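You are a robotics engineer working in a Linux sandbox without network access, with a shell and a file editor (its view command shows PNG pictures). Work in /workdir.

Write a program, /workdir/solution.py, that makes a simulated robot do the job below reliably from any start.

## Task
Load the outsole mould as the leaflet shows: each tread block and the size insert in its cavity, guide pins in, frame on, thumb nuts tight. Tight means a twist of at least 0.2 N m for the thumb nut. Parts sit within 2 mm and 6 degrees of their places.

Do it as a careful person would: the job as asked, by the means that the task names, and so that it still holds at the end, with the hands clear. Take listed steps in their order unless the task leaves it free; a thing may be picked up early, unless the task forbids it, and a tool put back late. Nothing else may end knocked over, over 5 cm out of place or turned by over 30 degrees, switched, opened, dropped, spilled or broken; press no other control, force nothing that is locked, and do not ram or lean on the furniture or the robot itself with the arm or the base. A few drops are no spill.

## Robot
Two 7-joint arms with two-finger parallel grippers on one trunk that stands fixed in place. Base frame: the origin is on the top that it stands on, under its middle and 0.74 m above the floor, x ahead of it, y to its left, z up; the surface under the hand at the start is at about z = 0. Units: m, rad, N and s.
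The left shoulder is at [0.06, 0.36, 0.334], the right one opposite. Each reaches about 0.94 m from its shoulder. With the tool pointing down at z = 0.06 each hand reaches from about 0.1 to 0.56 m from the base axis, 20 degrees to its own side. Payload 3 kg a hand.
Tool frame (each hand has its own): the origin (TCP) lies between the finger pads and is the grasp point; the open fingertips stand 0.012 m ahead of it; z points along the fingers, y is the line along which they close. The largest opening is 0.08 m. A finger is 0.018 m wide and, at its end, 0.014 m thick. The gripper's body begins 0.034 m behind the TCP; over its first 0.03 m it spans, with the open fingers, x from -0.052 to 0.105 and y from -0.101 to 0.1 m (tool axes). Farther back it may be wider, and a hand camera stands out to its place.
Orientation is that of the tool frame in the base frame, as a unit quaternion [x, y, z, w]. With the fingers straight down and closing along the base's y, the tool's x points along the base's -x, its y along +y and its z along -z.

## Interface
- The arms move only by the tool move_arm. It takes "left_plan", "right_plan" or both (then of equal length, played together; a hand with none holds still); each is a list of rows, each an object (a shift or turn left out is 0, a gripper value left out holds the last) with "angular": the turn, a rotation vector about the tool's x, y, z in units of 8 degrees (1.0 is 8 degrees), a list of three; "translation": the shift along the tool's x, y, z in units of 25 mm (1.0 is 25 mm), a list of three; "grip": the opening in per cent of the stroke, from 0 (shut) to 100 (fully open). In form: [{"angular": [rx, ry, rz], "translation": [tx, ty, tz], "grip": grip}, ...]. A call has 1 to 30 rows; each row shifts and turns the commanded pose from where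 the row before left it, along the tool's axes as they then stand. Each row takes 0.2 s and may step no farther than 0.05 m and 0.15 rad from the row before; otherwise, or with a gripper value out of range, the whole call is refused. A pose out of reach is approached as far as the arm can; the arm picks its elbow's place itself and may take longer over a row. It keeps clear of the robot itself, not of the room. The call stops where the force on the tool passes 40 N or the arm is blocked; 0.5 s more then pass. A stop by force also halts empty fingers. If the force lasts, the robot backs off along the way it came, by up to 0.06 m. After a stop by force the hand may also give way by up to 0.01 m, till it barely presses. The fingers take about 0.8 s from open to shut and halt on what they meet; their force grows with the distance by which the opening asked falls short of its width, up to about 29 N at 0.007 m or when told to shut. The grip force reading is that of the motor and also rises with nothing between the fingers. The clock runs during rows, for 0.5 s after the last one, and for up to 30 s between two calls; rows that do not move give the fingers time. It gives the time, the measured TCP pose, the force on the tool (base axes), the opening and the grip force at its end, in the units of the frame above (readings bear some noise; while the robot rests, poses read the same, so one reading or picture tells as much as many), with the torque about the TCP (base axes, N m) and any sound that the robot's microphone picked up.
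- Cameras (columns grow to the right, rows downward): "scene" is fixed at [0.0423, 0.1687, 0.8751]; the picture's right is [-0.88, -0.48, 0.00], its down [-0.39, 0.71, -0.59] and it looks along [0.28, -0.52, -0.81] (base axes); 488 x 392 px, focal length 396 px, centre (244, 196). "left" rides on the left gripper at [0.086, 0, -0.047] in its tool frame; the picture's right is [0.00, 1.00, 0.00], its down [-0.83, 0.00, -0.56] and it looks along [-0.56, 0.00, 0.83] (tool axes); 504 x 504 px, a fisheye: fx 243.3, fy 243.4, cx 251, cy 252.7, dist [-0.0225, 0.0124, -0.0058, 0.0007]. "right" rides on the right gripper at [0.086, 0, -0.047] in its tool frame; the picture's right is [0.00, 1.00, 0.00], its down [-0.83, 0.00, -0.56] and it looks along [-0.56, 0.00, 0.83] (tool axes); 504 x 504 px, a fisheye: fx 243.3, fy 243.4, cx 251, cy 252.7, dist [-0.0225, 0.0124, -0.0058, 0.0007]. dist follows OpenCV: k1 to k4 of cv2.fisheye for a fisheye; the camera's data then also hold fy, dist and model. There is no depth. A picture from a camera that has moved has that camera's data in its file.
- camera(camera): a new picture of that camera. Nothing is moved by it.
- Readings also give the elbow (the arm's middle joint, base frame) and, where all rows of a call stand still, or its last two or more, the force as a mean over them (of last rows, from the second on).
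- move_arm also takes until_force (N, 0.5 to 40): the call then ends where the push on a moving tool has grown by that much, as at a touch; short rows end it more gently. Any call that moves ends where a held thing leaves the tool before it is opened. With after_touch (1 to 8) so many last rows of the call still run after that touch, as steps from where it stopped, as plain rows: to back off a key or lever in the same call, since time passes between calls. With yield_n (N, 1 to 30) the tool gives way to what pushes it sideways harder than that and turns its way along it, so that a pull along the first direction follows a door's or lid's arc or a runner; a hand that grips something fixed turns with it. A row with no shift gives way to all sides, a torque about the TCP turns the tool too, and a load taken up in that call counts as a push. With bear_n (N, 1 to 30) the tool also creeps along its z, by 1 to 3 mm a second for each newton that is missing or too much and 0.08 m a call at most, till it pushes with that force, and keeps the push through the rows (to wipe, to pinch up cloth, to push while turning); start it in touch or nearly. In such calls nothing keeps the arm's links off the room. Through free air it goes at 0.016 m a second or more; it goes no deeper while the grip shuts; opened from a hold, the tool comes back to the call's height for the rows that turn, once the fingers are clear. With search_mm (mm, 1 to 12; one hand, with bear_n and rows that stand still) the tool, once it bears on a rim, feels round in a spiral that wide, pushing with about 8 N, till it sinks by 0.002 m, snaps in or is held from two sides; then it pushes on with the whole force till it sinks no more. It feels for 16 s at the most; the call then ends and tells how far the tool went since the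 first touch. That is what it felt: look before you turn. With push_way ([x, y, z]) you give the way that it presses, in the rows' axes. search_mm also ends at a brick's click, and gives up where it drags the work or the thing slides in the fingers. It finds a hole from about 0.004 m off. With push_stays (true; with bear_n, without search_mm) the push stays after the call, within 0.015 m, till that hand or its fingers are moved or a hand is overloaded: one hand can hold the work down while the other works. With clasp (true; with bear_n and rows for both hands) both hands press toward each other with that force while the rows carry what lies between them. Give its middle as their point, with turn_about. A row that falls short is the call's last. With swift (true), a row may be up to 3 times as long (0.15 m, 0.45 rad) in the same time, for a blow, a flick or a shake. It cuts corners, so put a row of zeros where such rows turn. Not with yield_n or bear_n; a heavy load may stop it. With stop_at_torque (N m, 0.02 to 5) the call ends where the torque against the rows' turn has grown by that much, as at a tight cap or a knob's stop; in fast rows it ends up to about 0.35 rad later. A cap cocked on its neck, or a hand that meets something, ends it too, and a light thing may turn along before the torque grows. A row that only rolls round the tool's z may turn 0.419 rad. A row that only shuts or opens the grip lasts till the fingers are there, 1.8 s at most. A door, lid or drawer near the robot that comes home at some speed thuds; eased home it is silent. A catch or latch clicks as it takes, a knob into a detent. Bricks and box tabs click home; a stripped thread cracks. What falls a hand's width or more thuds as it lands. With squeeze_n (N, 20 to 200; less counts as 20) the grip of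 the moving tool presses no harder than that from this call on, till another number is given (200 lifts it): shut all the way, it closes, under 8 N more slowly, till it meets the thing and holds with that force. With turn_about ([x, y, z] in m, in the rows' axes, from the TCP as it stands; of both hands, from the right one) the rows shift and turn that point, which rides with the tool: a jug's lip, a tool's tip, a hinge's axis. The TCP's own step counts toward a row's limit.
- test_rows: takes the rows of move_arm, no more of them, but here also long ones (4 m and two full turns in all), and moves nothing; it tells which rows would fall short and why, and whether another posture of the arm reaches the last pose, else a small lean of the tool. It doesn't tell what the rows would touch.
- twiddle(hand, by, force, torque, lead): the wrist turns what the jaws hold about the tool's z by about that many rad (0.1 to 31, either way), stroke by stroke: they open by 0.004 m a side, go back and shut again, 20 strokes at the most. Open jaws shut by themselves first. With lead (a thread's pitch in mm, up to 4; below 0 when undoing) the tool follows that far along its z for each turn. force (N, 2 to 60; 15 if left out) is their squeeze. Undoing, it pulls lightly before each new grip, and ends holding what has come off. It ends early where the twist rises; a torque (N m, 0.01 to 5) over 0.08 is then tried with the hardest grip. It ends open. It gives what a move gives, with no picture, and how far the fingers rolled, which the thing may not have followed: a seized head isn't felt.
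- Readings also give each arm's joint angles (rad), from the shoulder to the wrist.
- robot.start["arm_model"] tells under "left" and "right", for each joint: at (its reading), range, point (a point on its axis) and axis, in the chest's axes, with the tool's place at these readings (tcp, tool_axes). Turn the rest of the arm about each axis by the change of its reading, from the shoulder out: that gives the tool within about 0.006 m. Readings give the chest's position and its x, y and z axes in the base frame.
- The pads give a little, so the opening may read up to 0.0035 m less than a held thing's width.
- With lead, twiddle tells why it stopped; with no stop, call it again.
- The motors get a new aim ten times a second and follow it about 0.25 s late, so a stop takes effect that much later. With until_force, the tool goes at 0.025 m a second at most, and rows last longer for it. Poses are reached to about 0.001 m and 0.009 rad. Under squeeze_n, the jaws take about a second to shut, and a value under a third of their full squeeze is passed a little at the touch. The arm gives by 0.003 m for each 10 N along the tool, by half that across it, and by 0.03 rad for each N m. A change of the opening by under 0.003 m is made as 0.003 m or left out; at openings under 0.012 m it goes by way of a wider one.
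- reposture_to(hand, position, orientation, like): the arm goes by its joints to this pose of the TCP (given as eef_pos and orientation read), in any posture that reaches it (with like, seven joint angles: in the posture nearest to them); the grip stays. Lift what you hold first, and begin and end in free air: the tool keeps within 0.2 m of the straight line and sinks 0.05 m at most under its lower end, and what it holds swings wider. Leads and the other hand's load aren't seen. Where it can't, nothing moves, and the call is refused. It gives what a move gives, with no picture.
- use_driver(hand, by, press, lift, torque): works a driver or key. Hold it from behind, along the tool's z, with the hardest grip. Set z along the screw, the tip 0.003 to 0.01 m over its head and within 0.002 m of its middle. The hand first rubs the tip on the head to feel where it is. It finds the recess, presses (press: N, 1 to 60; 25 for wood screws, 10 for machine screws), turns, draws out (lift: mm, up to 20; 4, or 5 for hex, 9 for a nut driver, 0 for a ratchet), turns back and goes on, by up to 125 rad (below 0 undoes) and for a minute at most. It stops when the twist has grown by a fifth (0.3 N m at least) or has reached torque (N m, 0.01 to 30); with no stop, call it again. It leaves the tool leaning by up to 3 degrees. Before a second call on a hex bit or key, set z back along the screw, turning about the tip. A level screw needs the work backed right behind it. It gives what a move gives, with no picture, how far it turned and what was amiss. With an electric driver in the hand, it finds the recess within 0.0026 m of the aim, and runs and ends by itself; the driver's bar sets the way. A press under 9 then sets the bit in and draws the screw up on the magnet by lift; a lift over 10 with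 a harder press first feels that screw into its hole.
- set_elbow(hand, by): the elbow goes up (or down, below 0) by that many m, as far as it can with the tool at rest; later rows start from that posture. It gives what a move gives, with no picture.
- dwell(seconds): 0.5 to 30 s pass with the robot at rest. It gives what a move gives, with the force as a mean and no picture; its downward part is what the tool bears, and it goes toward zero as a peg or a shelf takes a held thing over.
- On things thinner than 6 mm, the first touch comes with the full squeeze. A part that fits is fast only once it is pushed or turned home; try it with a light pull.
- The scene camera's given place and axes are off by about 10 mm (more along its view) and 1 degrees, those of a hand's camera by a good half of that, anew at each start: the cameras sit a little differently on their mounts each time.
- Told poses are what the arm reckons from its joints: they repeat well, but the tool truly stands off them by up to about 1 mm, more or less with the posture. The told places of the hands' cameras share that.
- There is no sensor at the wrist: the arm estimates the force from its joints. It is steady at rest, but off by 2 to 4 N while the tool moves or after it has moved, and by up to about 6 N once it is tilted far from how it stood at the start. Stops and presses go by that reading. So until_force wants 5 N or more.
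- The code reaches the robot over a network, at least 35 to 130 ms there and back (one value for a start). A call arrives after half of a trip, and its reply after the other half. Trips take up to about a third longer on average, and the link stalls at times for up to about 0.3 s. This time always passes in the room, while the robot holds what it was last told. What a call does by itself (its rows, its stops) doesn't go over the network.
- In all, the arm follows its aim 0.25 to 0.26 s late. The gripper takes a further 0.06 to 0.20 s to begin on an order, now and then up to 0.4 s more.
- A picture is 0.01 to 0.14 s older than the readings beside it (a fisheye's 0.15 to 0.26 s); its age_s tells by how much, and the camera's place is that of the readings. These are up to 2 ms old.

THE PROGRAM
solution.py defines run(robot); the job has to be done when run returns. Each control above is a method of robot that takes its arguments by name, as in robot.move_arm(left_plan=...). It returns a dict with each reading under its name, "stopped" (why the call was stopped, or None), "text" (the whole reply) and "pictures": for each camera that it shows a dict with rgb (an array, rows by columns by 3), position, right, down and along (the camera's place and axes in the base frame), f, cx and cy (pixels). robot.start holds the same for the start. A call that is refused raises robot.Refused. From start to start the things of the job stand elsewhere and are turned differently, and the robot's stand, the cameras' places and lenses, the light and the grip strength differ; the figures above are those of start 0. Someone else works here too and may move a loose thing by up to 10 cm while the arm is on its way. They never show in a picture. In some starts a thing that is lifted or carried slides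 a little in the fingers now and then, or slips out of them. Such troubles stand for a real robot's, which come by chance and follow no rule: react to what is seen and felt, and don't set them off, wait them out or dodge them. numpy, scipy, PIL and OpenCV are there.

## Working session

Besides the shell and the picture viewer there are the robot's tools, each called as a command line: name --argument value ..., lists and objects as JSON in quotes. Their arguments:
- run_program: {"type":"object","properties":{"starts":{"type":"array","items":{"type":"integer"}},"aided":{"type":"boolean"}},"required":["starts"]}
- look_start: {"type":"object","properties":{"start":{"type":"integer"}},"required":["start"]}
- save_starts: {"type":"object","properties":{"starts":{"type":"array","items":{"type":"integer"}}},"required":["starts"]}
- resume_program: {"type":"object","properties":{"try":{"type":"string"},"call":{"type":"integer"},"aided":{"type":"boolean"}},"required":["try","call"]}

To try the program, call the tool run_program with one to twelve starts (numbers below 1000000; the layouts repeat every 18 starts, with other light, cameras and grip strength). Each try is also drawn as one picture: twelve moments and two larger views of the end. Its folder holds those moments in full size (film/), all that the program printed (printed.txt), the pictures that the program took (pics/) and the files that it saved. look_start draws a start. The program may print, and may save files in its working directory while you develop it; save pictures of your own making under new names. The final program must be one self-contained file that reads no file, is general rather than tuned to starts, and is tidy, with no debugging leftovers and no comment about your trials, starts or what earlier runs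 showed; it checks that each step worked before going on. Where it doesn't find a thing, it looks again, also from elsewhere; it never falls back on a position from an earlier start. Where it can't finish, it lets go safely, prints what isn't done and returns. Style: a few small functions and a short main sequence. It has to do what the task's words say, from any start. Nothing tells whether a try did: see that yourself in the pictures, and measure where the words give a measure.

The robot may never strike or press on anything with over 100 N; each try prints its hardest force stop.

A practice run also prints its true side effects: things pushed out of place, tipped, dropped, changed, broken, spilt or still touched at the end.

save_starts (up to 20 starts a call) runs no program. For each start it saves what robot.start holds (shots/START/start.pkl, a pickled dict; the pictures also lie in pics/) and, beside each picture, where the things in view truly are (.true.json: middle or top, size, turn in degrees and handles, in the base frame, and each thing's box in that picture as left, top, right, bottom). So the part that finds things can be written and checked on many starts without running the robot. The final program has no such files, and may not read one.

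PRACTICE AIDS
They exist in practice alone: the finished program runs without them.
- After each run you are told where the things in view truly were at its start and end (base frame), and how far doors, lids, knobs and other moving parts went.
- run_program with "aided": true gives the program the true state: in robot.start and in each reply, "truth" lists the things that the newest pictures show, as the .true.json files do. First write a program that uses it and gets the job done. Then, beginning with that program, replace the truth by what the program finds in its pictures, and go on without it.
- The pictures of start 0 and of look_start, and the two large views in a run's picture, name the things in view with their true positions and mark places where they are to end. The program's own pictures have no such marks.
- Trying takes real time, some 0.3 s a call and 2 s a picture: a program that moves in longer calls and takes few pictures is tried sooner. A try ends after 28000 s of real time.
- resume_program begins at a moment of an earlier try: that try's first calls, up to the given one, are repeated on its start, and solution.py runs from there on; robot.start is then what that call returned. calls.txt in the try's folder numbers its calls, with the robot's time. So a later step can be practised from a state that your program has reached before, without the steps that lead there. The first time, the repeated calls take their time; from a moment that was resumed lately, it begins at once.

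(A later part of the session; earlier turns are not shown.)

```bash
cd /workdir && cat src/a_geometry.py src/b_parts.py
```

```text
"""Load the outsole mould: size insert and tread blocks, guide pins, frame, thumb nuts."""
import contextlib
import copy
import functools
import itertools
from typing import NamedTuple

import cv2
import numpy as np
from scipy.ndimage import binary_fill_holes, maximum_filter
from scipy.optimize import least_squares
from scipy.sparse.csgraph import dijkstra
from scipy.spatial.transform import Rotation

MM = 0.001
X, Y, Z = np.eye(3)


class Trouble(Exception):
    """A step did not work out."""


# ---------------------------------------------------------------- geometry

def dot(a, b):
    return np.einsum("...i,...i", a, b)


def unit(v):
    return v / np.sqrt(dot(v, v) + 1e-24)[..., None]


def spin(axis, angle):
    """The rotation matrices about a unit axis for angles in rad."""
    K = np.array([[0, -axis[2], axis[1]], [axis[2], 0, -axis[0]], [-axis[1], axis[0], 0]])
    return np.eye(3) + np.multiply.outer(np.sin(angle), K) + np.multiply.outer(1 - np.cos(angle), K @ K)


def pose(R=np.eye(3), p=(0, 0, 0)):
    T = np.zeros(np.shape(R)[:-2] + (4, 4))
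    T[..., :3, :3], T[..., :3, 3], T[..., 3, 3] = R, p, 1
    return T


def shift(x=0.0, y=0.0, z=0.0):
    return pose(p=(x, y, z))


def turn(axis, degrees):
    return pose(spin(axis, np.radians(degrees)))


def nudge(six):
    """The pose for a shift and a rotation vector."""
    return pose(Rotation.from_rotvec(six[3:]).as_matrix(), six[:3])


def as_six(T):
    return np.append(T[:3, 3], Rotation.from_matrix(T[:3, :3]).as_rotvec())


def inv(T):
    return np.linalg.inv(T)


def apply(T, points):
    return points @ T[:3, :3].T + T[:3, 3]


def rotated(R, v):
    return (R @ v[..., None])[..., 0]


def apart(A, B):
    """Distance (m) and angle (degrees) between two poses."""
    six = as_six(inv(A) @ B)
    return np.linalg.norm(six[:3]), np.degrees(np.linalg.norm(six[3:]))


def heading(T):
    return np.degrees(np.arctan2(T[1, 0], T[0, 0]))


def slant(T):
    return np.degrees(np.arccos(np.clip(T[2, 2], -1, 1)))


def circle(radius, centre=(0, 0), corners=24):
    a = np.linspace(0, 2 * np.pi, corners, endpoint=False)
    return np.column_stack([np.cos(a), np.sin(a)]) * radius + centre


def oblong(length, width, centre=(0, 0), bevel=0.0):
    x, y = length / 2, width / 2
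    half = [(x, bevel - y), (x, y - bevel), (x - bevel, y), (bevel - x, y)] if bevel else [(x, -y), (x, y)]
    return np.vstack([half, np.negative(half)]) + centre


def side_normals(outline):
    side = unit(np.roll(outline, -1, 0) - outline)
    return np.column_stack([side[:, 1], -side[:, 0]])


def inset(outline, by):
    after = side_normals(outline)
    before = np.roll(after, 1, 0)
    return outline - by * (before + after) / (1 + dot(before, after))[:, None]


def crosses(pieces, starts, ends):
    """Which of the segments pass through one of the convex pieces (outward normals and their offsets)."""
    hit = np.zeros(len(starts), bool)
    for normals, offsets in pieces:
        rate = (ends - starts) @ normals.T + 1e-12
        at = (offsets - starts @ normals.T) / rate
        hit |= np.where(rate < 0, at, 0).max(1).clip(0) < np.where(rate > 0, at, 1).min(1).clip(None, 1)
    return hit


def piece_gaps(pieces, balls):
    """For each convex piece, how far the balls (x, y, z, radius) keep from it at least."""
    return np.array([((balls[:, :3] @ normals.T - offsets).max(1) - balls[:, 3]).min() for normals, offsets in pieces])


def raised(outline, z):
    return np.pad(outline, ((0, 0), (0, 1)), constant_values=z)


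def layers(outline, low, high, foot=(0, 0), crown=(0, 0)):
    """The rings of an upright convex piece, with chamfers (width, height) at its foot and crown."""
    profile = [(foot[0], low), (0, low + foot[1]), (0, high - crown[1]), (crown[0], high)]
    return np.array([raised(inset(outline, by), z) for by, z in dict.fromkeys(profile)])


class Solid:
    """Convex pieces (stacks of rings) and rims (outline, height, facing), in mm, with points along their edges."""

    def __init__(self, stacks, rims=(), spacing=1.5):
        self.pieces, self.boxes, edges = [], [], []
        for rings in stacks:
            onward = np.roll(rings, -1, 1)
            sides = unit(np.cross((onward - rings)[:-1], np.diff(rings, axis=0)))
            faces = np.concatenate([[0 * rings[0] - Z], sides, [0 * rings[0] + Z]])
            edges += zip(*(a.reshape(-1, 3) for a in (rings, onward, faces[:-1], faces[1:])))
            edges += zip(*(a.reshape(-1, 3) for a in (rings[:-1], rings[1:], sides, np.roll(sides, 1, 1))))
            low, high = rings.min((0, 1)) * MM, rings.max((0, 1)) * MM
            self.pieces.append((np.vstack([*sides, Z, -Z]), np.append(dot(sides, rings[:-1]) * MM, [high[2], -low[2]])))
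            self.boxes.append((shift(*(low + high) / 2), (high - low) / 2))
        for outline, z, facing in rims:
            ring = raised(outline, z)
            edges += [(a, b, facing * Z, facing * Z) for a, b in zip(ring, np.roll(ring, -1, 0))]
        samples = []
        for a, b, face, other in edges:
            count = max(1, int(np.linalg.norm(b - a) / spacing) - 1)
            samples += [((a + (b - a) * (i + 1) / (count + 1)) * MM, unit(b - a), face, other) for i in range(count)]
        self.points, self.ways, self.face, self.other = np.array(samples).transpose(1, 0, 2)
        self.bend = dot(self.face, self.other)
        self.corners = np.vstack([rings.reshape(-1, 3) for rings in stacks]) * MM
        self.centre = (self.corners.min(0) + self.corners.max(0)) / 2

    def placed(self, T):
        """The convex pieces at a pose."""
        return [(normals @ T[:3, :3].T, offsets + normals @ T[:3, :3].T @ T[:3, 3]) for normals, offsets in self.pieces]

    def lowest(self, T):
        return apply(T, self.corners)[:, 2].min()

    def edges(self, eye):
        """Points on the edges that show from an eye point, and how plainly (outline 1, crease less)."""
        sight = unit(eye - self.points)
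        front, back = dot(self.face, sight) > 0, dot(self.other, sight) > 0
        rim, crease = front & (self.bend > 0.9999), front & back & (self.bend < 0.75)
        keep = np.flatnonzero((front != back) | crease | rim)
        points, sight = self.points[keep], sight[keep]
        hidden = crosses(self.pieces, points + sight * 0.4 * MM + 1e-5 * (self.face + self.other)[keep], points + sight)
        backed = crosses(self.pieces, points - sight * 0.4 * MM + 1e-5 * (self.face + self.other)[keep], points - sight)
        weight = np.where(rim[keep] | ~(backed | crease[keep]), 1.0, 0.2)
        return points[~hidden], self.ways[keep][~hidden], weight[~hidden]


# ---------------------------------------------------------------- the parts and the workplace
# The mould's frame lies on the table under its middle: x runs from heel to toe, y away from the robot.

CAVITIES = {  # in the leaflet's order: step, colour, outline (mm)
    "size insert": (2, "brass", [(-41.4, -20.4), (-18.6, -20.4), (-18.7, 8.2), (-24.9, 14.3), (-41.4, 14.4)]),
    "far heel block": (2, "orange", [(-93.3, -2.4), (-87.8, 33.3), (-107.5, 31.5), (-122.7, 19.1), (-128.0, 1.3)]),
    "far breast block": (2, "black", [(-90.2, -2.1), (-55.2, 4.3), (-48.0, 28.7), (-84.8, 33.3)]),
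    "near heel block": (2, "black", [(-122.7, -20.1), (-107.5, -32.5), (-86.0, -34.3), (-93.3, -5.4), (-128.0, -1.7)]),
    "near breast block": (2, "grey", [(-82.8, -34.5), (-49.8, -33.5), (-55.3, 1.2), (-90.2, -5.2)]),
    "far waist block": (3, "orange", [(-4.8, -3.1), (32.2, 7.0), (24.9, 40.0), (-10.3, 28.9)]),
    "far ball block": (3, "black", [(35.3, 7.1), (61.8, -2.0), (70.2, 46.5), (45.3, 46.5), (27.7, 40.9)]),
    "near waist block": (3, "black", [(-12.1, -37.8), (25.7, -45.2), (32.2, 3.9), (-4.7, -6.2)]),
    "near ball block": (3, "grey", [(28.7, -45.7), (45.0, -47.5), (67.4, -42.8), (61.7, -5.1), (35.3, 4.0)]),
    "far front block": (4, "grey", [(64.9, -2.1), (99.6, 4.2), (96.6, 39.8), (73.2, 46.1)]),
    "near front block": (4, "black", [(70.3, -41.9), (102.4, -30.0), (99.8, 1.2), (64.7, -5.3)]),
    "toe block": (4, "orange", [(105.3, -28.1), (120.8, -16.0), (128.4, 4.2), (122.7, 23.0), (99.8, 38.0)]),
}
PLATE_TOP = 20 * MM
PIN_HOLES, STUDS = [(-130, 51), (135, -50)], [(-5, 56), (-45, -56)]
PLATE = oblong(310, 140, bevel=4)
OPENING = np.array([
    (-131, 0.1), (-124.8, -21.5), (-108.2, -35), (-85.2, -36.4), (-47.5, -35.9), (-13.3, -40.1), (46.1, -49.7),
    (68.8, -45.1), (104.3, -32), (122.8, -17.7), (130.9, 4.5), (124.8, 24.7), (98.8, 41.7), (72.3, 48.9), (45.2, 49.1),
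    (-12, 31), (-46.4, 31), (-86.2, 36), (-108.5, 33.9), (-124.8, 20.7)])
MOULD = Solid([layers(PLATE, 0, 20)], [(np.array(c[2]), 20, 1) for c in CAVITIES.values()]
              + [(circle(5.4, hole, 16), 20, 1) for hole in PIN_HOLES], spacing=3)
FRAME = Solid([layers(oblong(310, 140, bevel=6), 0, 8)], [(OPENING, 8, 1)]
              + [(circle(radius, hole, 16), 8, 1) for radius, holes in ((5.65, PIN_HOLES), (5.05, STUDS)) for hole in holes],
              spacing=3)

FRAME_BULK = Solid([layers(np.array([b, a, (a[0], side), (b[0], side)]), 0, 8)
                    for a, b in zip(OPENING, np.roll(OPENING, -1, 0)) for side in [70 * np.sign(a[0] - b[0])]]
                   + [layers(oblong(25, 140, (x, 0)), 0, 8) for x in (-142.5, 142.5)], spacing=1000)
PIN_STANDS = [(-292, 223, 4), (292, 223, 4)]
FITTINGS = Solid([layers(circle(4.5, stud, 8), 20, 37) for stud in STUDS]
                 + [layers(oblong(112, 36, (x, 223)), 0, 22) for x in (-256, 256)]
                 + [layers(oblong(13, 140, (x, 166)), 0, 12) for x in (-90, 90)],
                 [(circle(5.5, stand[:2], 12), 22, 1) for stand in PIN_STANDS], spacing=3)
LEAFLET = Solid([np.array([raised(oblong(420, 193), 0), raised(oblong(420, 4, (0, 50)), 265)])], spacing=5)
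NEIGHBOURS = Solid([layers(np.array([(b, c), (b, d), (a, d), (a, c)]), -100, height) for a, b, c, d, height in (
    (408, 460, -12, 102, 163), (418, 450, -23, 113, 163), (398, 462, -182, -84, 26), (408, 452, -166, -103, 78), (470, 800, -150, 250, 140),
    (560, 1100, 240, 470, 270), (-440, -390, -72, 100, 42), (-434, -396, 60, 100, 74), (-470, -378, 135, 220, 50),
    (-800, -460, -100, 250, 110), (-1100, -520, 240, 470, 270), (-2000, 2000, 455, 1000, 2000))], spacing=1000)

DOWN = turn(Y, 180)
MAST = [(turn(Z, yaw), (0.047, 0.0195, 0.08)) for yaw in (0, 45, 90, 135)] + [
    (shift(-0.04, 0, 0.09), (0.105, 0.026, 0.012)), (shift(-0.008, 0, 0.1) @ turn(Y, -13) @ shift(z=0.45), (0.024, 0.02, 0.45))]
TABLE, CLUTTER = (shift(z=-0.5), (2, 2, 0.5)), (shift(z=-0.45), (2, 2, 0.5))
STROKE, SPREAD, LIFT, TOUCH = 0.08, 0.01, 0.025, 11
BODY_MARGIN, FINGER_MARGIN, MAST_MARGIN = 0.036, 0.008, 0.006
FINGERTIPS = raised(oblong(0.018, 0.028), 0.012)
GAMMA, DARK, FAINT = 1.6, 0.02, 0.1


class Part:
    """A loose thing: its shape, its place in the mould and where it was last seen.

    To be put in its place it is gripped with the fingertips above the height `floor` (in mm, like the place)."""

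    def __init__(self, name, colour, solid, place, floor, bulk=None, round=False):
        self.name, self.colour, self.solid, self.bulk, self.round = name, colour, solid, bulk or solid, round
        self.place, self.floor = shift(*np.multiply(place, MM)), floor * MM
        self.core = max(solid.boxes, key=lambda box: box[1].prod())[0][:3, 3]
        self.top = solid.corners[:, 2].max()
        self.turnovers = [np.eye(4)]
        self.pose, self.last, self.done, self.stuck = None, None, False, False

    @property
    def middle(self):
        return self.last if self.pose is None else apply(self.pose, self.solid.centre)

    def lose(self, near=None):
        """Forget the part's pose but for a hint of where to look."""
        self.last = self.middle if near is None else near
        self.pose, self.done = None, False


def cavity_part(name, colour, outline):
    middle = np.mean(outline, 0)
    body, lug = inset(outline - middle, 0.4), oblong(16, 10, bevel=2)
    if colour == "brass":
        return Part(name, colour, Solid([layers(body, 0, 16, (1, 2))]), (*middle, 14), 8)
    return Part(name, colour, Solid([layers(body, 0, 10, (2, 3.6)), layers(lug, 10, 20)]), (*middle, 14), 11.5)


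def guide_pin(name, hole):
    solid = Solid([layers(circle(5, corners=16), 0, 45, (1.5, 3.5), (1.5, 3.5))])
    pin = Part(name, "steel", solid, (*hole, 3.5), 24, round=True)
    pin.core = 35 * MM * Z
    pin.turnovers.append(shift(z=pin.top) @ DOWN)
    return pin


def thumb_nut(name, stud):
    bore = circle(4.3, corners=12)
    solid = Solid([layers(circle(8), 0, 7), layers(circle(13.1), 7, 18)], [(bore, 18, 1), (bore, 0, -1)])
    return Part(name, "brass", solid, (*stud, 28), 7, round=True)


LOOKOUTS = [(-0.3, 0.26), (-0.26, -0.06), (0, -0.12), (0, 0.13), (0.25, -0.06), (0.3, 0.26)]
```

```bash
cd /workdir && cat src/c_vision.py
```

```text
# ---------------------------------------------------------------- pictures

NORMALS = circle(1, corners=16)[:8]


class View:
    """One picture, the camera's pose and what stands between the camera and the scene."""

    def __init__(self, picture, mount=np.eye(4)):
        axes = np.column_stack([picture["right"], picture["down"], picture["along"]])
        self.told = pose(Rotation.from_matrix(axes).as_matrix(), picture["position"])
        self.pose = self.told @ mount
        self.screens = []
        self.rgb = picture["rgb"].astype(np.float32)
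        self.light = (self.rgb / 255) ** GAMMA
        self.focal = np.array([picture["f"], picture.get("fy", picture["f"])])
        self.middle = np.array([picture["cx"], picture["cy"]])
        self.dist = picture.get("dist")

    def ridges(self):
        """For each of the NORMALS and each pixel, how plainly an edge runs across that normal there."""
        tone = cv2.GaussianBlur(np.log(self.rgb + 12), (0, 0), 1.0)
        right, down = np.gradient(tone, axis=(1, 0))
        across = np.array([np.sqrt(dot(slope, slope)) for slope in (x * right + y * down for x, y in NORMALS.tolist())])
        return np.sqrt((across - np.roll(across, 4, 0)).clip(0))

    @property
    def eye(self):
        return self.pose[:3, 3]

    def project(self, points):
        c = (points - self.eye) @ self.pose[:3, :3]
        r = np.hypot(c[..., 0], c[..., 1]) + 1e-12
        a = np.arctan2(r, c[..., 2])
        bent = np.tan(a.clip(0, 1.5)) if self.dist is None else a * np.polyval([*self.dist[::-1], 1], a.clip(0, 1.5) ** 2)
        return self.middle + self.focal * c[..., :2] * (bent / r)[..., None]

    def sample(self, image, pixels):
        pixels = pixels.astype(np.float32)
        return cv2.remap(image, pixels[..., 0], pixels[..., 1], cv2.INTER_CUBIC)

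    def shows(self, points):
        """Which points lie in the picture with nothing known in front of them."""
        pixels = self.project(points)
        seen = ((pixels > 6) & (pixels < np.array(self.rgb.shape[1::-1]) - 7)).all(-1)
        if self.dist is not None:
            seen &= np.linalg.norm(pixels - self.middle, axis=-1) < 1.04 * self.focal[0]
        seen[seen] = ~crosses(self.screens, points[seen], self.eye)
        return seen

    def behind(self, pieces, point, radius):
        """The same view, knowing of those of the pieces that may hide something round a point."""
        view = copy.copy(self)
        sight = np.column_stack([np.linspace(point, self.eye, 20), np.linspace(radius, 0.01, 20)])
        view.screens = self.screens + list(itertools.compress(pieces, piece_gaps(pieces, sight) < 0))
        return view

    def edges(self, solid, T):
        """The solid's visible edge points, their pixels, the edges' normals in the picture and their weights."""
        points, ways, weight = solid.edges(apply(inv(T), self.eye))
        seen = self.shows(apply(T, points))
        points, ways, weight = points[seen], ways[seen], weight[seen]
        pixels = self.project(apply(T, points))
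        along = unit(self.project(apply(T, points + ways * 0.1 * MM)) - pixels)
        return points, pixels, along[:, ::-1] * [1, -1], weight

    def without(self, things, earlier=None):
        """The same view less the ridges of known things (solids and poses) and of an earlier view from the same pose."""
        view, known = copy.copy(self), np.zeros(self.ridges.shape, np.uint8)
        for solid, T in things:
            _, pixels, normals, _ = self.edges(solid, T)
            known[(abs(normals @ NORMALS.T).argmax(1), *pixels.round().astype(int).T[::-1])] = 1
        view.ridges = self.ridges * (maximum_filter(known, (5, 7, 7), mode="wrap") == 0)
        if earlier:
            view.ridges *= maximum_filter(earlier.ridges, (3, 5, 5), mode="wrap") < 0.75 * self.ridges
        return view

    def find_edges(self, pixels, normals, reach):
        """How far along each normal the plainest edge lies (px), and its contrast."""
        steps = np.arange(-reach - 1, reach + 1.01, 0.25)
        line = self.sample(self.light, pixels[:, None] + steps[:, None] * normals[:, None])
        change = np.linalg.norm(line[:, 4:] - line[:, :-4], axis=-1)
        contrast = (change / (np.linalg.norm(line[:, 4:] + line[:, :-4], axis=-1) / 2 + DARK))[:, 1:-1]
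        before, at, after, steps = change[:, :-2], change[:, 1:-1], change[:, 2:], steps[3:-3]
        peak = (at >= before) & (at > after)
        best = np.arange(len(at)), (peak * np.sqrt(contrast) * np.exp(-0.5 * (steps / reach) ** 2)).argmax(1)
        fine = 0.125 * (before - after)[best] / np.minimum((before - 2 * at + after)[best], -1e-9)
        return steps[best[1]] + fine.clip(-0.2, 0.2), (contrast * peak)[best]

    def meet(self, solid, T, lag, reach):
        """The solid's edge points, the picture's edges next to them, their normals, weights and sureness."""
        points, pixels, normals, weight = self.edges(solid, T)
        offset, contrast = self.find_edges(pixels + lag, normals, reach) if len(points) else np.zeros((2, 0))
        return points, pixels + lag + offset[:, None] * normals, normals, weight, (contrast / FAINT - 0.5).clip(0, 1)


def fit(solid, T, views, slack, reaches=(4, 2.5, 1.5), about=np.eye(4)):
    """Move a solid till its edges meet those in the views; slack (mm, degrees) is its freedom in the frame `about`.

    Several views may disagree by a pixel or so. Gives the pose and the share of the edges that were met."""
    slack = np.append(np.multiply(slack, np.repeat([MM, np.pi / 180], 3)), [0.4 * (len(views) > 1)] * 2 * len(views))
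    free, x, share = np.flatnonzero(slack), np.zeros(len(slack)), 0.0

    def moved(x):
        return T @ about @ nudge(x[:6]) @ inv(about)

    def misses(x):
        now = moved(x)
        return np.concatenate([dot(view.project(apply(now, points)) + lag - found, normals)
                               for view, lag, (points, found, normals, *_) in zip(views, x[6:].reshape(-1, 2), met)])

    for reach in reaches:
        met = [view.meet(solid, moved(x), lag, reach) for view, lag in zip(views, x[6:].reshape(-1, 2))]
        weights, sure = (np.concatenate([m[i] for m in met]) for i in (3, 4))
        if len(weights) < 12:
            return T, 0.0
        J = np.column_stack([(misses(x + 1e-6 * e) - misses(x)) / 1e-6 for e in np.eye(len(x))[free]])
        for _ in range(3):
            miss = misses(x)
            w = weights * sure / (1 + (miss / (0.25 * reach)) ** 2) ** 2
            H = J.T @ (J * w[:, None]) + np.diag(slack[free] ** -2.0)
            x[free] -= np.linalg.solve(H, J.T @ (w * miss) + x[free] / slack[free] ** 2)
        share = np.average(sure * np.exp(-0.5 * (misses(x) / 0.6) ** 2), weights=weights)
    return moved(x), share


def rectify(view, image, point, half, size):
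    """An image of the view laid on a level square round a point (rows along y), which of it shows, and its points."""
    steps = np.arange(-half, half + 1e-9, size)
    grid = point + np.stack([*np.meshgrid(steps, steps), np.zeros((len(steps),) * 2)], -1)
    return view.sample(image, view.project(grid)), view.shows(grid), grid


def hues(rgb):
    """For each of the parts' colours, which pixels may have it."""
    red, green, blue = np.moveaxis(np.log(rgb.clip(0) + 12), -1, 0)
    warm, yellow = red - green, green - blue
    plain = (abs(warm) < 0.2) & (abs(yellow) < 0.25)
    return {"brass": (yellow > 0.42) & (abs(warm - 0.17) < 0.22), "orange": (yellow > 0.35) & (warm > 0.45),
            "black": plain, "grey": plain, "steel": plain}


def patches(view, point, half):
    """The colours and middles of the part-sized patches round a point, on the level of that point."""
    size = 1.5 * MM
    flat, seen, grid = rectify(view, view.rgb, point, half + 0.04, size)
    flat = cv2.medianBlur(flat.clip(0), 5)
    darker = cv2.morphologyEx(np.log(flat[..., 0] + 12), cv2.MORPH_BLACKHAT, np.ones((35, 35)))
    masks = hues(flat)
    plain = masks.pop("steel")
    masks.update(black=plain & (darker > 0.85), grey=plain & (darker > 0.22) & (darker < 0.9))
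    found = []
    for colour, mask in masks.items():
        mask = cv2.morphologyEx((mask & seen).astype(np.uint8), cv2.MORPH_CLOSE, np.ones((3, 3)))
        if colour == "brass":
            mask = binary_fill_holes(mask).astype(np.uint8)
        depth = cv2.GaussianBlur(cv2.distanceTransform(mask, cv2.DIST_L2, 5), (0, 0), 1.5) * size
        peaks = (depth == cv2.dilate(depth, np.ones((15, 15)))) & (depth < 24 * MM)
        peaks &= depth > (5.5 if colour == "brass" else 8) * MM
        points, weights = grid[depth > 3 * MM], depth[depth > 3 * MM]
        for peak in grid[peaks]:
            for _ in range(3):
                near = np.linalg.norm(points - peak, axis=-1) < 0.024
                peak = np.average(points[near], 0, weights[near])
            if abs(peak - point).max() < half:
                found.append((colour, peak))
    return found


def oddities(views, point, half, heights):
    """The points round a point, at some heights, at which the views agree in showing ridges: plainness, point."""
    size, scores, grids = 2 * MM, [], []
    for height in heights:
        maps = []
        for view in views:
            flat, seen, grid = rectify(view, (view.ridges.max(0) - 0.22).clip(0, 0.2), np.append(point[:2], height), half, size)
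            maps.append(np.where(seen, cv2.GaussianBlur(flat * seen, (0, 0), 4.5), np.nan))
        scores.append(np.sqrt(abs(np.nan_to_num(np.sort(maps * (1 + (len(maps) == 1)), 0)[:2]).prod(0))))
        grids.append(grid)
    scores = np.array(scores)
    peaks = (scores == maximum_filter(scores, 13)) & (scores > 0.008)
    return list(zip(scores[peaks], np.array(grids)[peaks]))


def trace(solid, T, views, shifts):
    """How well a solid's edges lie on those in the views after the best of the shifts, and its pose then."""
    scores, total = np.zeros(len(shifts)), 12.0
    for view in views:
        _, pixels, normals, weight = view.edges(solid, T)
        lags = view.project(T[:3, 3] + shifts) - view.project(T[:3, 3])
        columns, rows = (pixels + lags[:, None] + 0.5).astype(int).transpose(2, 0, 1)
        places = np.ravel_multi_index((abs(normals @ NORMALS.T).argmax(1), rows, columns), view.ridges.shape, "clip")
        scores += view.ridges.take(places) @ weight
        total += weight.sum()
    return scores.max() / total, shift(*shifts[scores.argmax()]) @ T


def settle(part, T, views, slack=(3, 3, 0.7, 0.5, 0.5, 6), **options):
    """Fit a part with its freedom given in level axes through its middle."""
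    return fit(part.solid, T, views, slack, about=inv(T) @ shift(*apply(T, part.solid.centre)), **options)


def best_fits(guesses, views, slack):
    guesses = sorted(guesses, key=lambda guess: -guess[0])[:8]
    return sorted(((*settle(part, T, views, slack)[::-1], part) for _, T, part in guesses), key=lambda f: -f[0])


def recognise(parts, point, view):
    """The upright parts that best explain the patch at a point, best first: share of the edges met, pose, part."""
    shifts = np.array([(x, y, 0) for x in range(-6, 7, 2) for y in range(-6, 7, 2)]) * MM
    return best_fits([(*trace(part.solid, shift(*point - 10 * MM * Z) @ turn(Z, yaw), [view], shifts), part)
                      for part in parts for yaw in range(0, 360, 360 if part.round else 12)], [view], (3, 3, 0.7, 0.5, 0.5, 6))


def puzzle_out(parts, point, views):
    """Like recognise, for parts that lie anyhow with their middles near a point; needs views from several sides."""
    shifts = np.array(list(itertools.product((-4, -2, 0, 2, 4), repeat=3))) * MM
    leans = [turn(Z, yaw) @ turn(Y, lean) for lean in range(0, 181, 18)
             for yaw in np.linspace(0, 360, int(20 * np.sin(np.radians(lean))) + 1, endpoint=False)]
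    return best_fits([(*trace(part.solid, shift(*point) @ lean @ turn(Z, yaw) @ shift(*-part.solid.centre), views, shifts), part)
                      for part in parts for lean in leans for yaw in range(0, 360, 360 if part.round else 20)],
                     views, (3, 3, 3, 10, 10, 10))


def meeting_point(views, points):
    """Where the views' lines of sight through the points come nearest to each other."""
    across = [np.eye(3) - np.outer(way, way) for way in (unit(p - view.eye) for view, p in zip(views, points))]
    return np.linalg.solve(sum(across) + 0.002 * np.eye(3), sum(A @ p for A, p in zip(across, points)) + 0.002 * points[0])
```

```bash
cd /workdir && cat src/e_cell.py src/f_search.py
```

```text
# ---------------------------------------------------------------- the workplace as the robot knows it

class Cell:
    """The robot, its latest readings and where things were last seen."""

    def __init__(self, robot):
        self.robot, self.readings = robot, dict(robot.start)
        self.rng = np.random.default_rng(0)
        self.arms = [Arm(self, name) for name in ("left", "right")]
        self.active = self.arms[1]
        self.feet = np.vstack([arm.chain.balls[arm.chain.link == 0] for arm in self.arms])
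        self.mould = self.leaflet = None
        self.overview = []
        self.fillings = [cavity_part(name, colour, outline) for name, (_, colour, outline) in CAVITIES.items()]
        self.pins = [guide_pin(f"{end} guide pin", hole) for end, hole in zip(("heel", "toe"), PIN_HOLES)]
        self.frame = Part("frame", "blue", FRAME, (0, 0, 20), 0, FRAME_BULK)
        self.nuts = [thumb_nut(f"{side} thumb nut", stud) for side, stud in zip(("far", "near"), STUDS)]
        self.parts = self.fillings + self.pins + [self.frame] + self.nuts

    def call(self, control, **arguments):
        """Use a control; tells whether a stop that was asked for ended it. Any other stop is trouble."""
        reply = getattr(self.robot, control)(**arguments)
        self.readings.update(reply)
        stopped = reply["stopped"] or ""
        trouble = "" if "asked" in stopped or "until_force" in arguments and "force" in stopped else stopped
        for arm in self.arms:
            arm.known.clear()
            if f"{arm.name} hand out of reach" in reply["text"]:
                arm.shun(arm.aim)
                arm.aim, trouble = arm.tool, f"the {arm.name} arm falls short"
            if stopped and (f"{arm.name}_plan" in arguments or arguments.get("hand") == arm.name):
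                arm.aim = arm.tool
            if arm.load and (arm.gap < 3 * MM or f"({arm.name} hand): the held thing left" in stopped):
                arm.load.part.lose(arm.tool[:3, 3])
                arm.load, trouble = None, f"it slipped out of the {arm.name} hand"
                print('   SLIP at', (apply(inv(self.mould), arm.tool[:3, 3]) * 1000).round(), 'call', REC.n)  #DBG
        if trouble:
            raise Trouble(trouble)
        return bool(stopped)

    def boxes(self):
        """What the arms have to keep clear of."""
        if self.mould is None:
            return [(shift(z=-0.3), (2, 2, 0.5)), (shift(1.0, 0, 0), (0.42, 2, 0.27))]
        leaflet, half = (self.mould @ shift(y=0.352), 0.27) if self.leaflet is None else (self.leaflet, 0.214)
        board = leaflet @ shift(y=-0.099) @ turn(X, -28) @ shift(0, 0.065, 0.15), (half, 0.065, 0.155)
        return [TABLE, board] + [(self.mould @ T, half) for T, half in NEIGHBOURS.boxes]

    def pieces(self, but=None):
        """The low things on the table as convex pieces, leaving out one part or solid."""
        things = [(MOULD, self.mould), (FITTINGS, self.mould)] + [(p.bulk, p.pose) for p in self.parts if p is not but]
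        return [piece for solid, T in things if T is not None and solid is not but for piece in solid.placed(T)]

    def clearance(self, T, gap, part):
        """How far a hand at T with that gap between its fingers keeps from all that stands on the table but the part."""
        balls = hand_balls(T, gap)
        centres, radii = balls[None, :, :3], balls[:, 3]
        margins = np.where(np.arange(len(balls))[::-1] < len(HAND_BALLS), BODY_MARGIN - 2 * MM, FINGER_MARGIN)
        room = min(box_gap(centres, radii, self.boxes()[1:] + MAST)[0] - 2 * MM,
                   ball_gap(centres, radii + margins, self.feet[None, :, :3], self.feet[:, 3])[0])
        return min(room, piece_gaps(self.pieces(part), balls).min()) if room > 0 else room

    def in_workplace(self, point):
        u, v, _ = apply(inv(self.mould), point)
        return (abs(u) < 0.5 and -0.28 < v and box_gap(point[None, None], np.zeros(1), self.boxes()[1:] + MAST)[0] > 0
                and (np.linalg.norm(self.feet[:, :3] - point, axis=1) > self.feet[:, 3] + 0.01).all())

    def on_mould(self, part):
        return part.middle is not None and bool((abs(apply(inv(self.mould), part.middle)[:2]) < (0.16, 0.075)).all())

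    def kin(self, colour):
        return [part for part in self.parts if part.colour == colour and not part.done]

    def use(self, arm):
        """Make room for an arm by sending the other to its rest."""
        if abs(arm.other.joints - arm.other.rest).max() > 0.3:
            arm.other.travel(arm.other.rest)
        self.active = arm

    def peek(self, point, distance, arms=None, yaws=range(0, 360, 30), tilts=(19, 0, 35), aslants=(19,), unlike=()):
        """Take a picture of a point from the handiest pose at that distance, from another side than some views.

        The line of sight is aslant of the fingers; the first of the tilts and of the aslants is preferred."""
        options = []
        for arm, yaw, tilt, aslant in itertools.product(arms or self.arms, yaws, tilts, aslants):
            T = turn(Z, yaw) @ turn(Y, tilt) @ DOWN
            sight = apply(T @ turn(Y, -aslant), Z)
            T[:3, 3] = point - apply(T, arm.lens[:3, 3]) - distance * sight
            likeness = max([sight @ unit(point - view.eye) for view in unlike] + [0.6])
            cost, q = arm.posture_for([T]) if likeness < 0.9 else (np.inf, None)
            if np.isfinite(cost) and arm.leeway(q, self.boxes())[0, 2] > 0.02:
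                cost += 0.1 * abs(q - arm.joints).sum() + (arm is not self.active) + 8 * likeness
                options.append((cost + 0.01 * abs(tilt - tilts[0]) + 0.02 * abs(aslant - aslants[0]), arm, q))
        for _, arm, q in sorted(options, key=lambda option: option[0])[:3]:
            with contextlib.suppress(Trouble):
                return arm.look_from(q)
        return None


def spot_pattern(view, feature, drawing, yaws):
    """The pose on the mould's top level at which a drawing (outlines and their values) best fits a picture's feature."""
    size = 3 * MM
    flat, seen, grid = rectify(view, view.rgb, np.append(view.eye[:2], PLATE_TOP), 0.5, size)
    tone = np.log(flat.clip(0) + 12) @ np.float32(feature)
    tone = cv2.GaussianBlur(np.where(seen, tone - np.median(tone[seen]), 0), (0, 0), 1)
    places = []
    for yaw in yaws:
        pattern = np.zeros((121, 121), np.float32)
        for outline, value in drawing:
            corners = outline @ turn(Z, yaw)[:2, :2].T * MM / size + 60
            cv2.fillPoly(pattern, [np.round(corners * 16).astype(np.int32)], value, shift=4)
        plate = abs(pattern)
        match, mean, square = (cv2.matchTemplate(t, k / plate.sum(), cv2.TM_CCORR) for t, k in (
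            (tone, pattern - plate * pattern.sum() / plate.sum()), (tone, plate), (tone ** 2, plate)))
        match /= np.sqrt((square - mean ** 2).clip(0) + 0.02)
        row, column = np.unravel_index(match.argmax(), match.shape)
        places.append((match.max(), shift(*grid[row + 60, column + 60, :2]) @ turn(Z, yaw)))
    return max(places, key=lambda place: place[0])[1]


def spot_mould(view, yaws):
    """The mould's pose in one picture, by the pattern of its dark cavities, and how well it fits."""
    T = spot_pattern(view, (1 / 3,) * 3, [(PLATE, 1)] + [(c[2], -1) for c in CAVITIES.values()], yaws)
    sight = (view.eye - T[:3, 3]) / view.eye[2]
    fits = [fit(MOULD, shift(*sight * rise) @ T, [view], (8, 8, 8, 1, 1, 2), (5, 4, 3, 2, 1.5))
            for rise in np.array([0, -5, 5, -10, 10, -15, 15]) * MM]
    return max(fits, key=lambda f: f[1])


def spot_frame(views):
    """The frame's pose, by its blue rails in the first of the views, and how well it fits them all."""
    T = spot_pattern(views[0], (-1, 0, 1), [(oblong(330, 160), -1), (PLATE, 1), (OPENING, -1)], range(0, 360, 3))
    sight = (views[0].eye - T[:3, 3]) / views[0].eye[2]
    for slack, leans in (((5, 5, 2, 1, 0.5, 2), [(0, 0)]), ((5, 5, 5, 4, 2, 2), itertools.product((0, 8, -8, 16, -16), (0, 6, -6)))):
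        fits = [fit(FRAME, shift(*sight * (z - 12) * MM + 12 * MM * Z) @ T @ turn(X, roll) @ turn(Y, pitch), views, slack, (6, 4, 3, 2, 1.5))
                for roll, pitch in leans for z in (0, 12, 24, 36)]
        best = max(fits, key=lambda f: f[1])
        if best[1] > 0.7:
            break
    return best


def level(T, z=0.0):
    return shift(T[0, 3], T[1, 3], z) @ turn(Z, heading(T))


def find_mould(cell):
    for arm in cell.arms:
        arm.move(shift(-0.06, 0, max(0.36 - arm.aim[2, 3], 0)) @ arm.aim)
    for y in (-0.2, 0.2, -0.45, 0.0, 0.45):
        view = cell.peek(np.array([0.28, y, 0]), 0.4)
        T, share = spot_mould(view, range(0, 360, 4)) if view else (None, 0)
        if share > 0.5:
            cell.mould = level(T)
            return
    raise Trouble("the mould is not to be seen")


def calibrate(cell, arm):
    """Work out how the arm's camera truly sits, from pictures of the mould taken from several sides."""
    corners = raised(oblong(0.2, 0.1), PLATE_TOP)
    seen, x = [], np.zeros(9)

    def mould(x):
        return cell.mould @ nudge([x[6], x[7], 0, 0, 0, x[8]])

    def misses(x):
        return np.concatenate([(apply(told @ nudge(x[:6]), local) - apply(mould(x), corners)).ravel()
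                               for told, local in seen] + [0.03 * x])

    for yaw, distance, along in ((0, 0.24, -0.08), (90, 0.19, 0.12), (180, 0.19, -0.08), (-90, 0.19, 0.12)):
        points = (apply(cell.mould, np.array([-u * arm.chain.side, 0, PLATE_TOP])) for u in (along, 0.0, 0.1))
        view = next(filter(None, (cell.peek(p, distance, [arm], (yaw, yaw - 30, yaw + 30)) for p in points)), None)
        T, share = spot_mould(view, heading(cell.mould) + np.array([-2, 0, 2])) if view else (None, 0)
        print('   view', yaw, round(share, 2))  #DBG
        if share > 0.5:
            seen.append((view.told, apply(inv(view.pose) @ T, corners)))
            x = least_squares(misses, x, x_scale=0.01).x
            arm.mount = nudge(x[:6])
    if len(seen) < 2:
        raise Trouble(f"the {arm.name} camera does not see the mould")
    print(arm.name, len(seen), 'mount', (x * 1000).round(1), 'rms', (misses(x).std() * 1000).round(2))  #DBG
    cell.mould = mould(x)
    print('mould', cell.mould[:2, 3] * 1000, heading(cell.mould))  #DBG


# ---------------------------------------------------------------- finding the parts

def sightings(cell, views):
    """Patches that may be loose parts, each as the nearest view shows it: colour, point, view."""
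    found, kept = [], []
    for view in views:
        found += [(*patch, view) for patch in patches(view, np.append(view.eye[:2], 10 * MM), 0.85 * view.eye[2])]
    fixed = LEAFLET.placed(cell.leaflet) + NEIGHBOURS.placed(cell.mould) + FITTINGS.placed(cell.mould)[2:4]
    for colour, point, view in sorted(found, key=lambda f: np.linalg.norm(f[1] - f[2].eye)):
        hiding = fixed + (MOULD.placed(cell.mould) if colour in ("grey", "black") else [])
        if (cell.in_workplace(point) and not crosses(hiding, point[None], view.eye)[0]
                and all(colour != other[0] or np.linalg.norm(point - other[1]) > 0.015 for other in kept)):
            kept.append((colour, point, view))
    return kept


def explained(cell, colour, point, view):
    """Whether the line of sight through a point meets a known part of that colour."""
    return any(np.linalg.norm(np.cross(unit(point - view.eye), part.middle - point)) < 0.016
               for part in cell.parts if part.colour == colour and part.pose is not None)


def assign(cell, part, T):
    """Note a part's pose; what was thought to lie there is somewhere else."""
    lowest = part.solid.lowest(T)
    part.pose = shift(z=-lowest) @ T if lowest < 2.5 * MM else T
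    for other in cell.kin(part.colour):
        if other is not part and other.pose is not None and np.linalg.norm(other.middle - part.middle) < 0.014:
            other.pose = None


def notice(cell, views):
    """Note the blocks that stand plainly in the views; gives the other patches, likeliest first."""
    tried = []
    for colour, point, view in sightings(cell, views):
        if cell.kin(colour) and not explained(cell, colour, point, view):
            tried.append((*recognise(cell.kin(colour), point, view)[0], (colour, point, view)))
    noted, puzzles = set(), []
    for share, T, part, sighting in sorted(tried, key=lambda t: -t[0]):
        if share > 0.7 and not part.round and part not in noted:
            assign(cell, part, T)
            noted.add(part)
            print(f'   noticed {part.name} {share:.2f}', (apply(inv(cell.mould), part.middle) * 1000).round())  #DBG
        else:
            puzzles.append(sighting)
    return puzzles


def other_side(cell, point, distance, views):
    """A slanting view of a point from a side that none of the views was taken from."""
    return cell.peek(point, distance, tilts=(0, 14, 28, 42, -20), aslants=(36, 52, 12), unlike=views)


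def plausible(cell, part, T, views):
    """Whether a part at a pose would rest on something, lie inside nothing and have the colour that the views show."""
    points, middle, pieces = apply(T, part.solid.points), apply(T, part.core), cell.pieces(part)
    balls, inner = np.pad(points, ((0, 0), (0, 1))), middle + 0.5 * (points - middle)
    tints = np.concatenate([hues(view.sample(view.rgb, view.project(inner)[None]))[part.colour][0, view.shows(inner)]
                            for view in views])
    return (min(piece_gaps(pieces, balls).min(), points[:, 2].min()) < 4 * MM and tints.sum() > 0.4 * len(tints)
            and piece_gaps(pieces, balls[points[:, 2] > points[:, 2].mean()]).min() > -2 * MM)


def identify(cell, parts, points, views, least):
    """Note which of the parts lies at the first of the points where the views show one with that share of its edges."""
    for point in points:
        near = [view.behind(cell.pieces(), point, 0.03) for view in views]
        for share, T, part in puzzle_out(parts, point, near):
            print(f'   examined {part.name} {share:.2f} slant {slant(T):.0f}', (apply(inv(cell.mould) @ T, part.solid.centre) * 1000).round(1), len(views), plausible(cell, part, T, near), truth_of(part, T))  #DBG
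            if share > least and plausible(cell, part, T, near):
                return assign(cell, part, T)
            if share <= least: break  #DBG


def above_mould(cell, point, view):
    """A point near the table, or where the line of sight to it meets what lies on the mould."""
    hidden = crosses(MOULD.placed(cell.mould), point[None], view.eye)[0]
    return point + hidden * (view.eye - point) * 0.018 / (view.eye[2] - point[2])


def examine(cell, colour, point, view):
    """Look closely at a patch from several sides and note the part that it is."""
    views, points, point = [], [], above_mould(cell, point, view)
    for _ in range(3):
        view = other_side(cell, point, 0.16, views)
        near = view and sorted((p for c, p in patches(view, point, 0.03) if c == colour), key=lambda p: np.linalg.norm(p - point))
        if not near:
            break
        views.append(view)
        points.append(near[0])
        point = meeting_point(views, points)
    if views:
        identify(cell, [part for part in cell.kin(colour) if part.pose is None], [point], views, 0.4 if views[1:] else 0.6)


def clear_up(cell, puzzles, wanted):
    for colour, point, view in puzzles:
        if any(part.colour == colour and part.pose is None for part in wanted) and not explained(cell, colour, point, view):
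            examine(cell, colour, point, view)


def all_round(cell, point, distance):
    views = []
    for _ in range(3):
        views += filter(None, [other_side(cell, point, distance, views)])
    return views


def bare(cell, view, earlier=None):
    """A view that shows only the edges which nothing known explains."""
    known = [(MOULD, cell.mould), (MOULD, shift(z=-6 * MM) @ cell.mould), (FITTINGS, cell.mould)]
    known += [(part.solid, part.pose) for part in cell.parts if part.pose is not None]
    known += [(FRAME, shift(z=-8 * MM) @ cell.frame.pose)] if cell.frame.pose is not None else []
    view = view.without(known, earlier)
    view.screens = view.screens + LEAFLET.placed(cell.leaflet) + NEIGHBOURS.placed(cell.mould)
    return view


def plainest(cell, spots):
    """The points of the spots (plainness, point) in the workplace, plainest first and with no two close together."""
    points = []
    for _, point in sorted(spots, key=lambda spot: -spot[0]):
        if cell.in_workplace(point) and all(np.linalg.norm(point - other) > 0.02 for other in points):
            points.append(point)
    return points


def scrutinise(cell, part, point):
    """Look closely from several sides for a part at a point, by the edges that nothing known explains."""
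    views = [bare(cell, view) for view in all_round(cell, point, 0.16)]
    if views[1:]:
        identify(cell, [part], plainest(cell, oddities(views, point, 0.04, np.arange(5, 45, 5) * MM))[:2], views, 0.45)


def glance(cell, part, point):
    """Look for a part round a point."""
    if part is cell.frame:
        views = all_round(cell, point * [1, 1, 0], 0.22)
        T, share = max([spot_frame(views[i:] + views[:i]) for i in range(len(views))] + [(None, 0.5)], key=lambda f: f[1])
        print('   frame', round(share, 2), T is not None and (fmt(inv(cell.mould) @ T), truth_of(part, T)))  #DBG
        part.pose = T
    elif part in cell.pins:
        scrutinise(cell, part, point * [1, 1, 0] + 0.02 * Z)
    else:
        clear_up(cell, notice(cell, filter(None, [cell.peek(point * [1, 1, 0], 0.25)])), [part])


def hunt(cell, part):
    """Look over the whole table again: first at what is new since the survey, then at all that is unexplained."""
    pairs = []
    for earlier in cell.overview:
        with contextlib.suppress(Trouble):
            pairs.append((earlier.again(), earlier))
    puzzles = notice(cell, [view for view, _ in pairs])
    for compare in (True, False):
        spots = [(plainness, above_mould(cell, point, view)) for view, earlier in pairs for plainness, point in oddities(
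            [bare(cell, view, earlier if compare else None)], view.eye, 0.8 * view.eye[2], [12 * MM])]
        print('   spots', [(round(s * 1000), *(apply(inv(cell.mould), p)[:2] * 1000).round().astype(int).tolist()) for s, p in sorted(spots, key=lambda s: -s[0])[:8]], 'call', REC.n) if part.pose is None else 0  #DBG
        for point in plainest(cell, spots)[:4]:
            if part.pose is None:
                scrutinise(cell, part, point)
        clear_up(cell, puzzles * compare, [part])


def find(cell, part):
    """Make sure of where a part is: look round where it was last, then all over the table, then from elsewhere."""
    if part.pose is None and part.last is not None:
        glance(cell, part, part.last)
    if part.pose is None and part is not cell.frame:
        hunt(cell, part)
    for u, v in LOOKOUTS:
        if part.pose is None:
            glance(cell, part, apply(cell.mould, np.array([u, v, 0])))
    if part.pose is None:
        part.stuck, part.last = part.last is None, None
        raise Trouble("it is not to be seen")


def survey(cell):
    """Find everything on the table."""
    cell.overview = views = [view for view in (cell.peek(apply(cell.mould, np.array([u, v, 0])), 0.28) for u, v in LOOKOUTS) if view]
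    cell.leaflet = max((fit(LEAFLET, cell.mould @ shift(u, 0.352), views, (8, 8, 0, 0, 0, 2), (6, 4, 2.5, 1.5))
                        for u in np.arange(-0.1, 0.101, 0.01)), key=lambda f: f[1])[0]
    T, share = spot_frame([min(views, key=lambda view: np.linalg.norm(view.eye - apply(cell.mould, 0.16 * Y)))])
    print('frame', round(share, 2), as_six(inv(cell.mould) @ T) * 1000, 'leaflet', as_six(inv(cell.mould) @ cell.leaflet) * 1000)  #DBG
    cell.frame.pose = T if share > 0.5 else None
    for pin, stand in zip(cell.pins, PIN_STANDS):
        pin.pose = cell.mould @ shift(*np.multiply(stand, MM))
    clear_up(cell, notice(cell, views), cell.fillings + cell.nuts)
    for part in cell.parts:
        with contextlib.suppress(Trouble):
            find(cell, part)
        part.stuck = False
```

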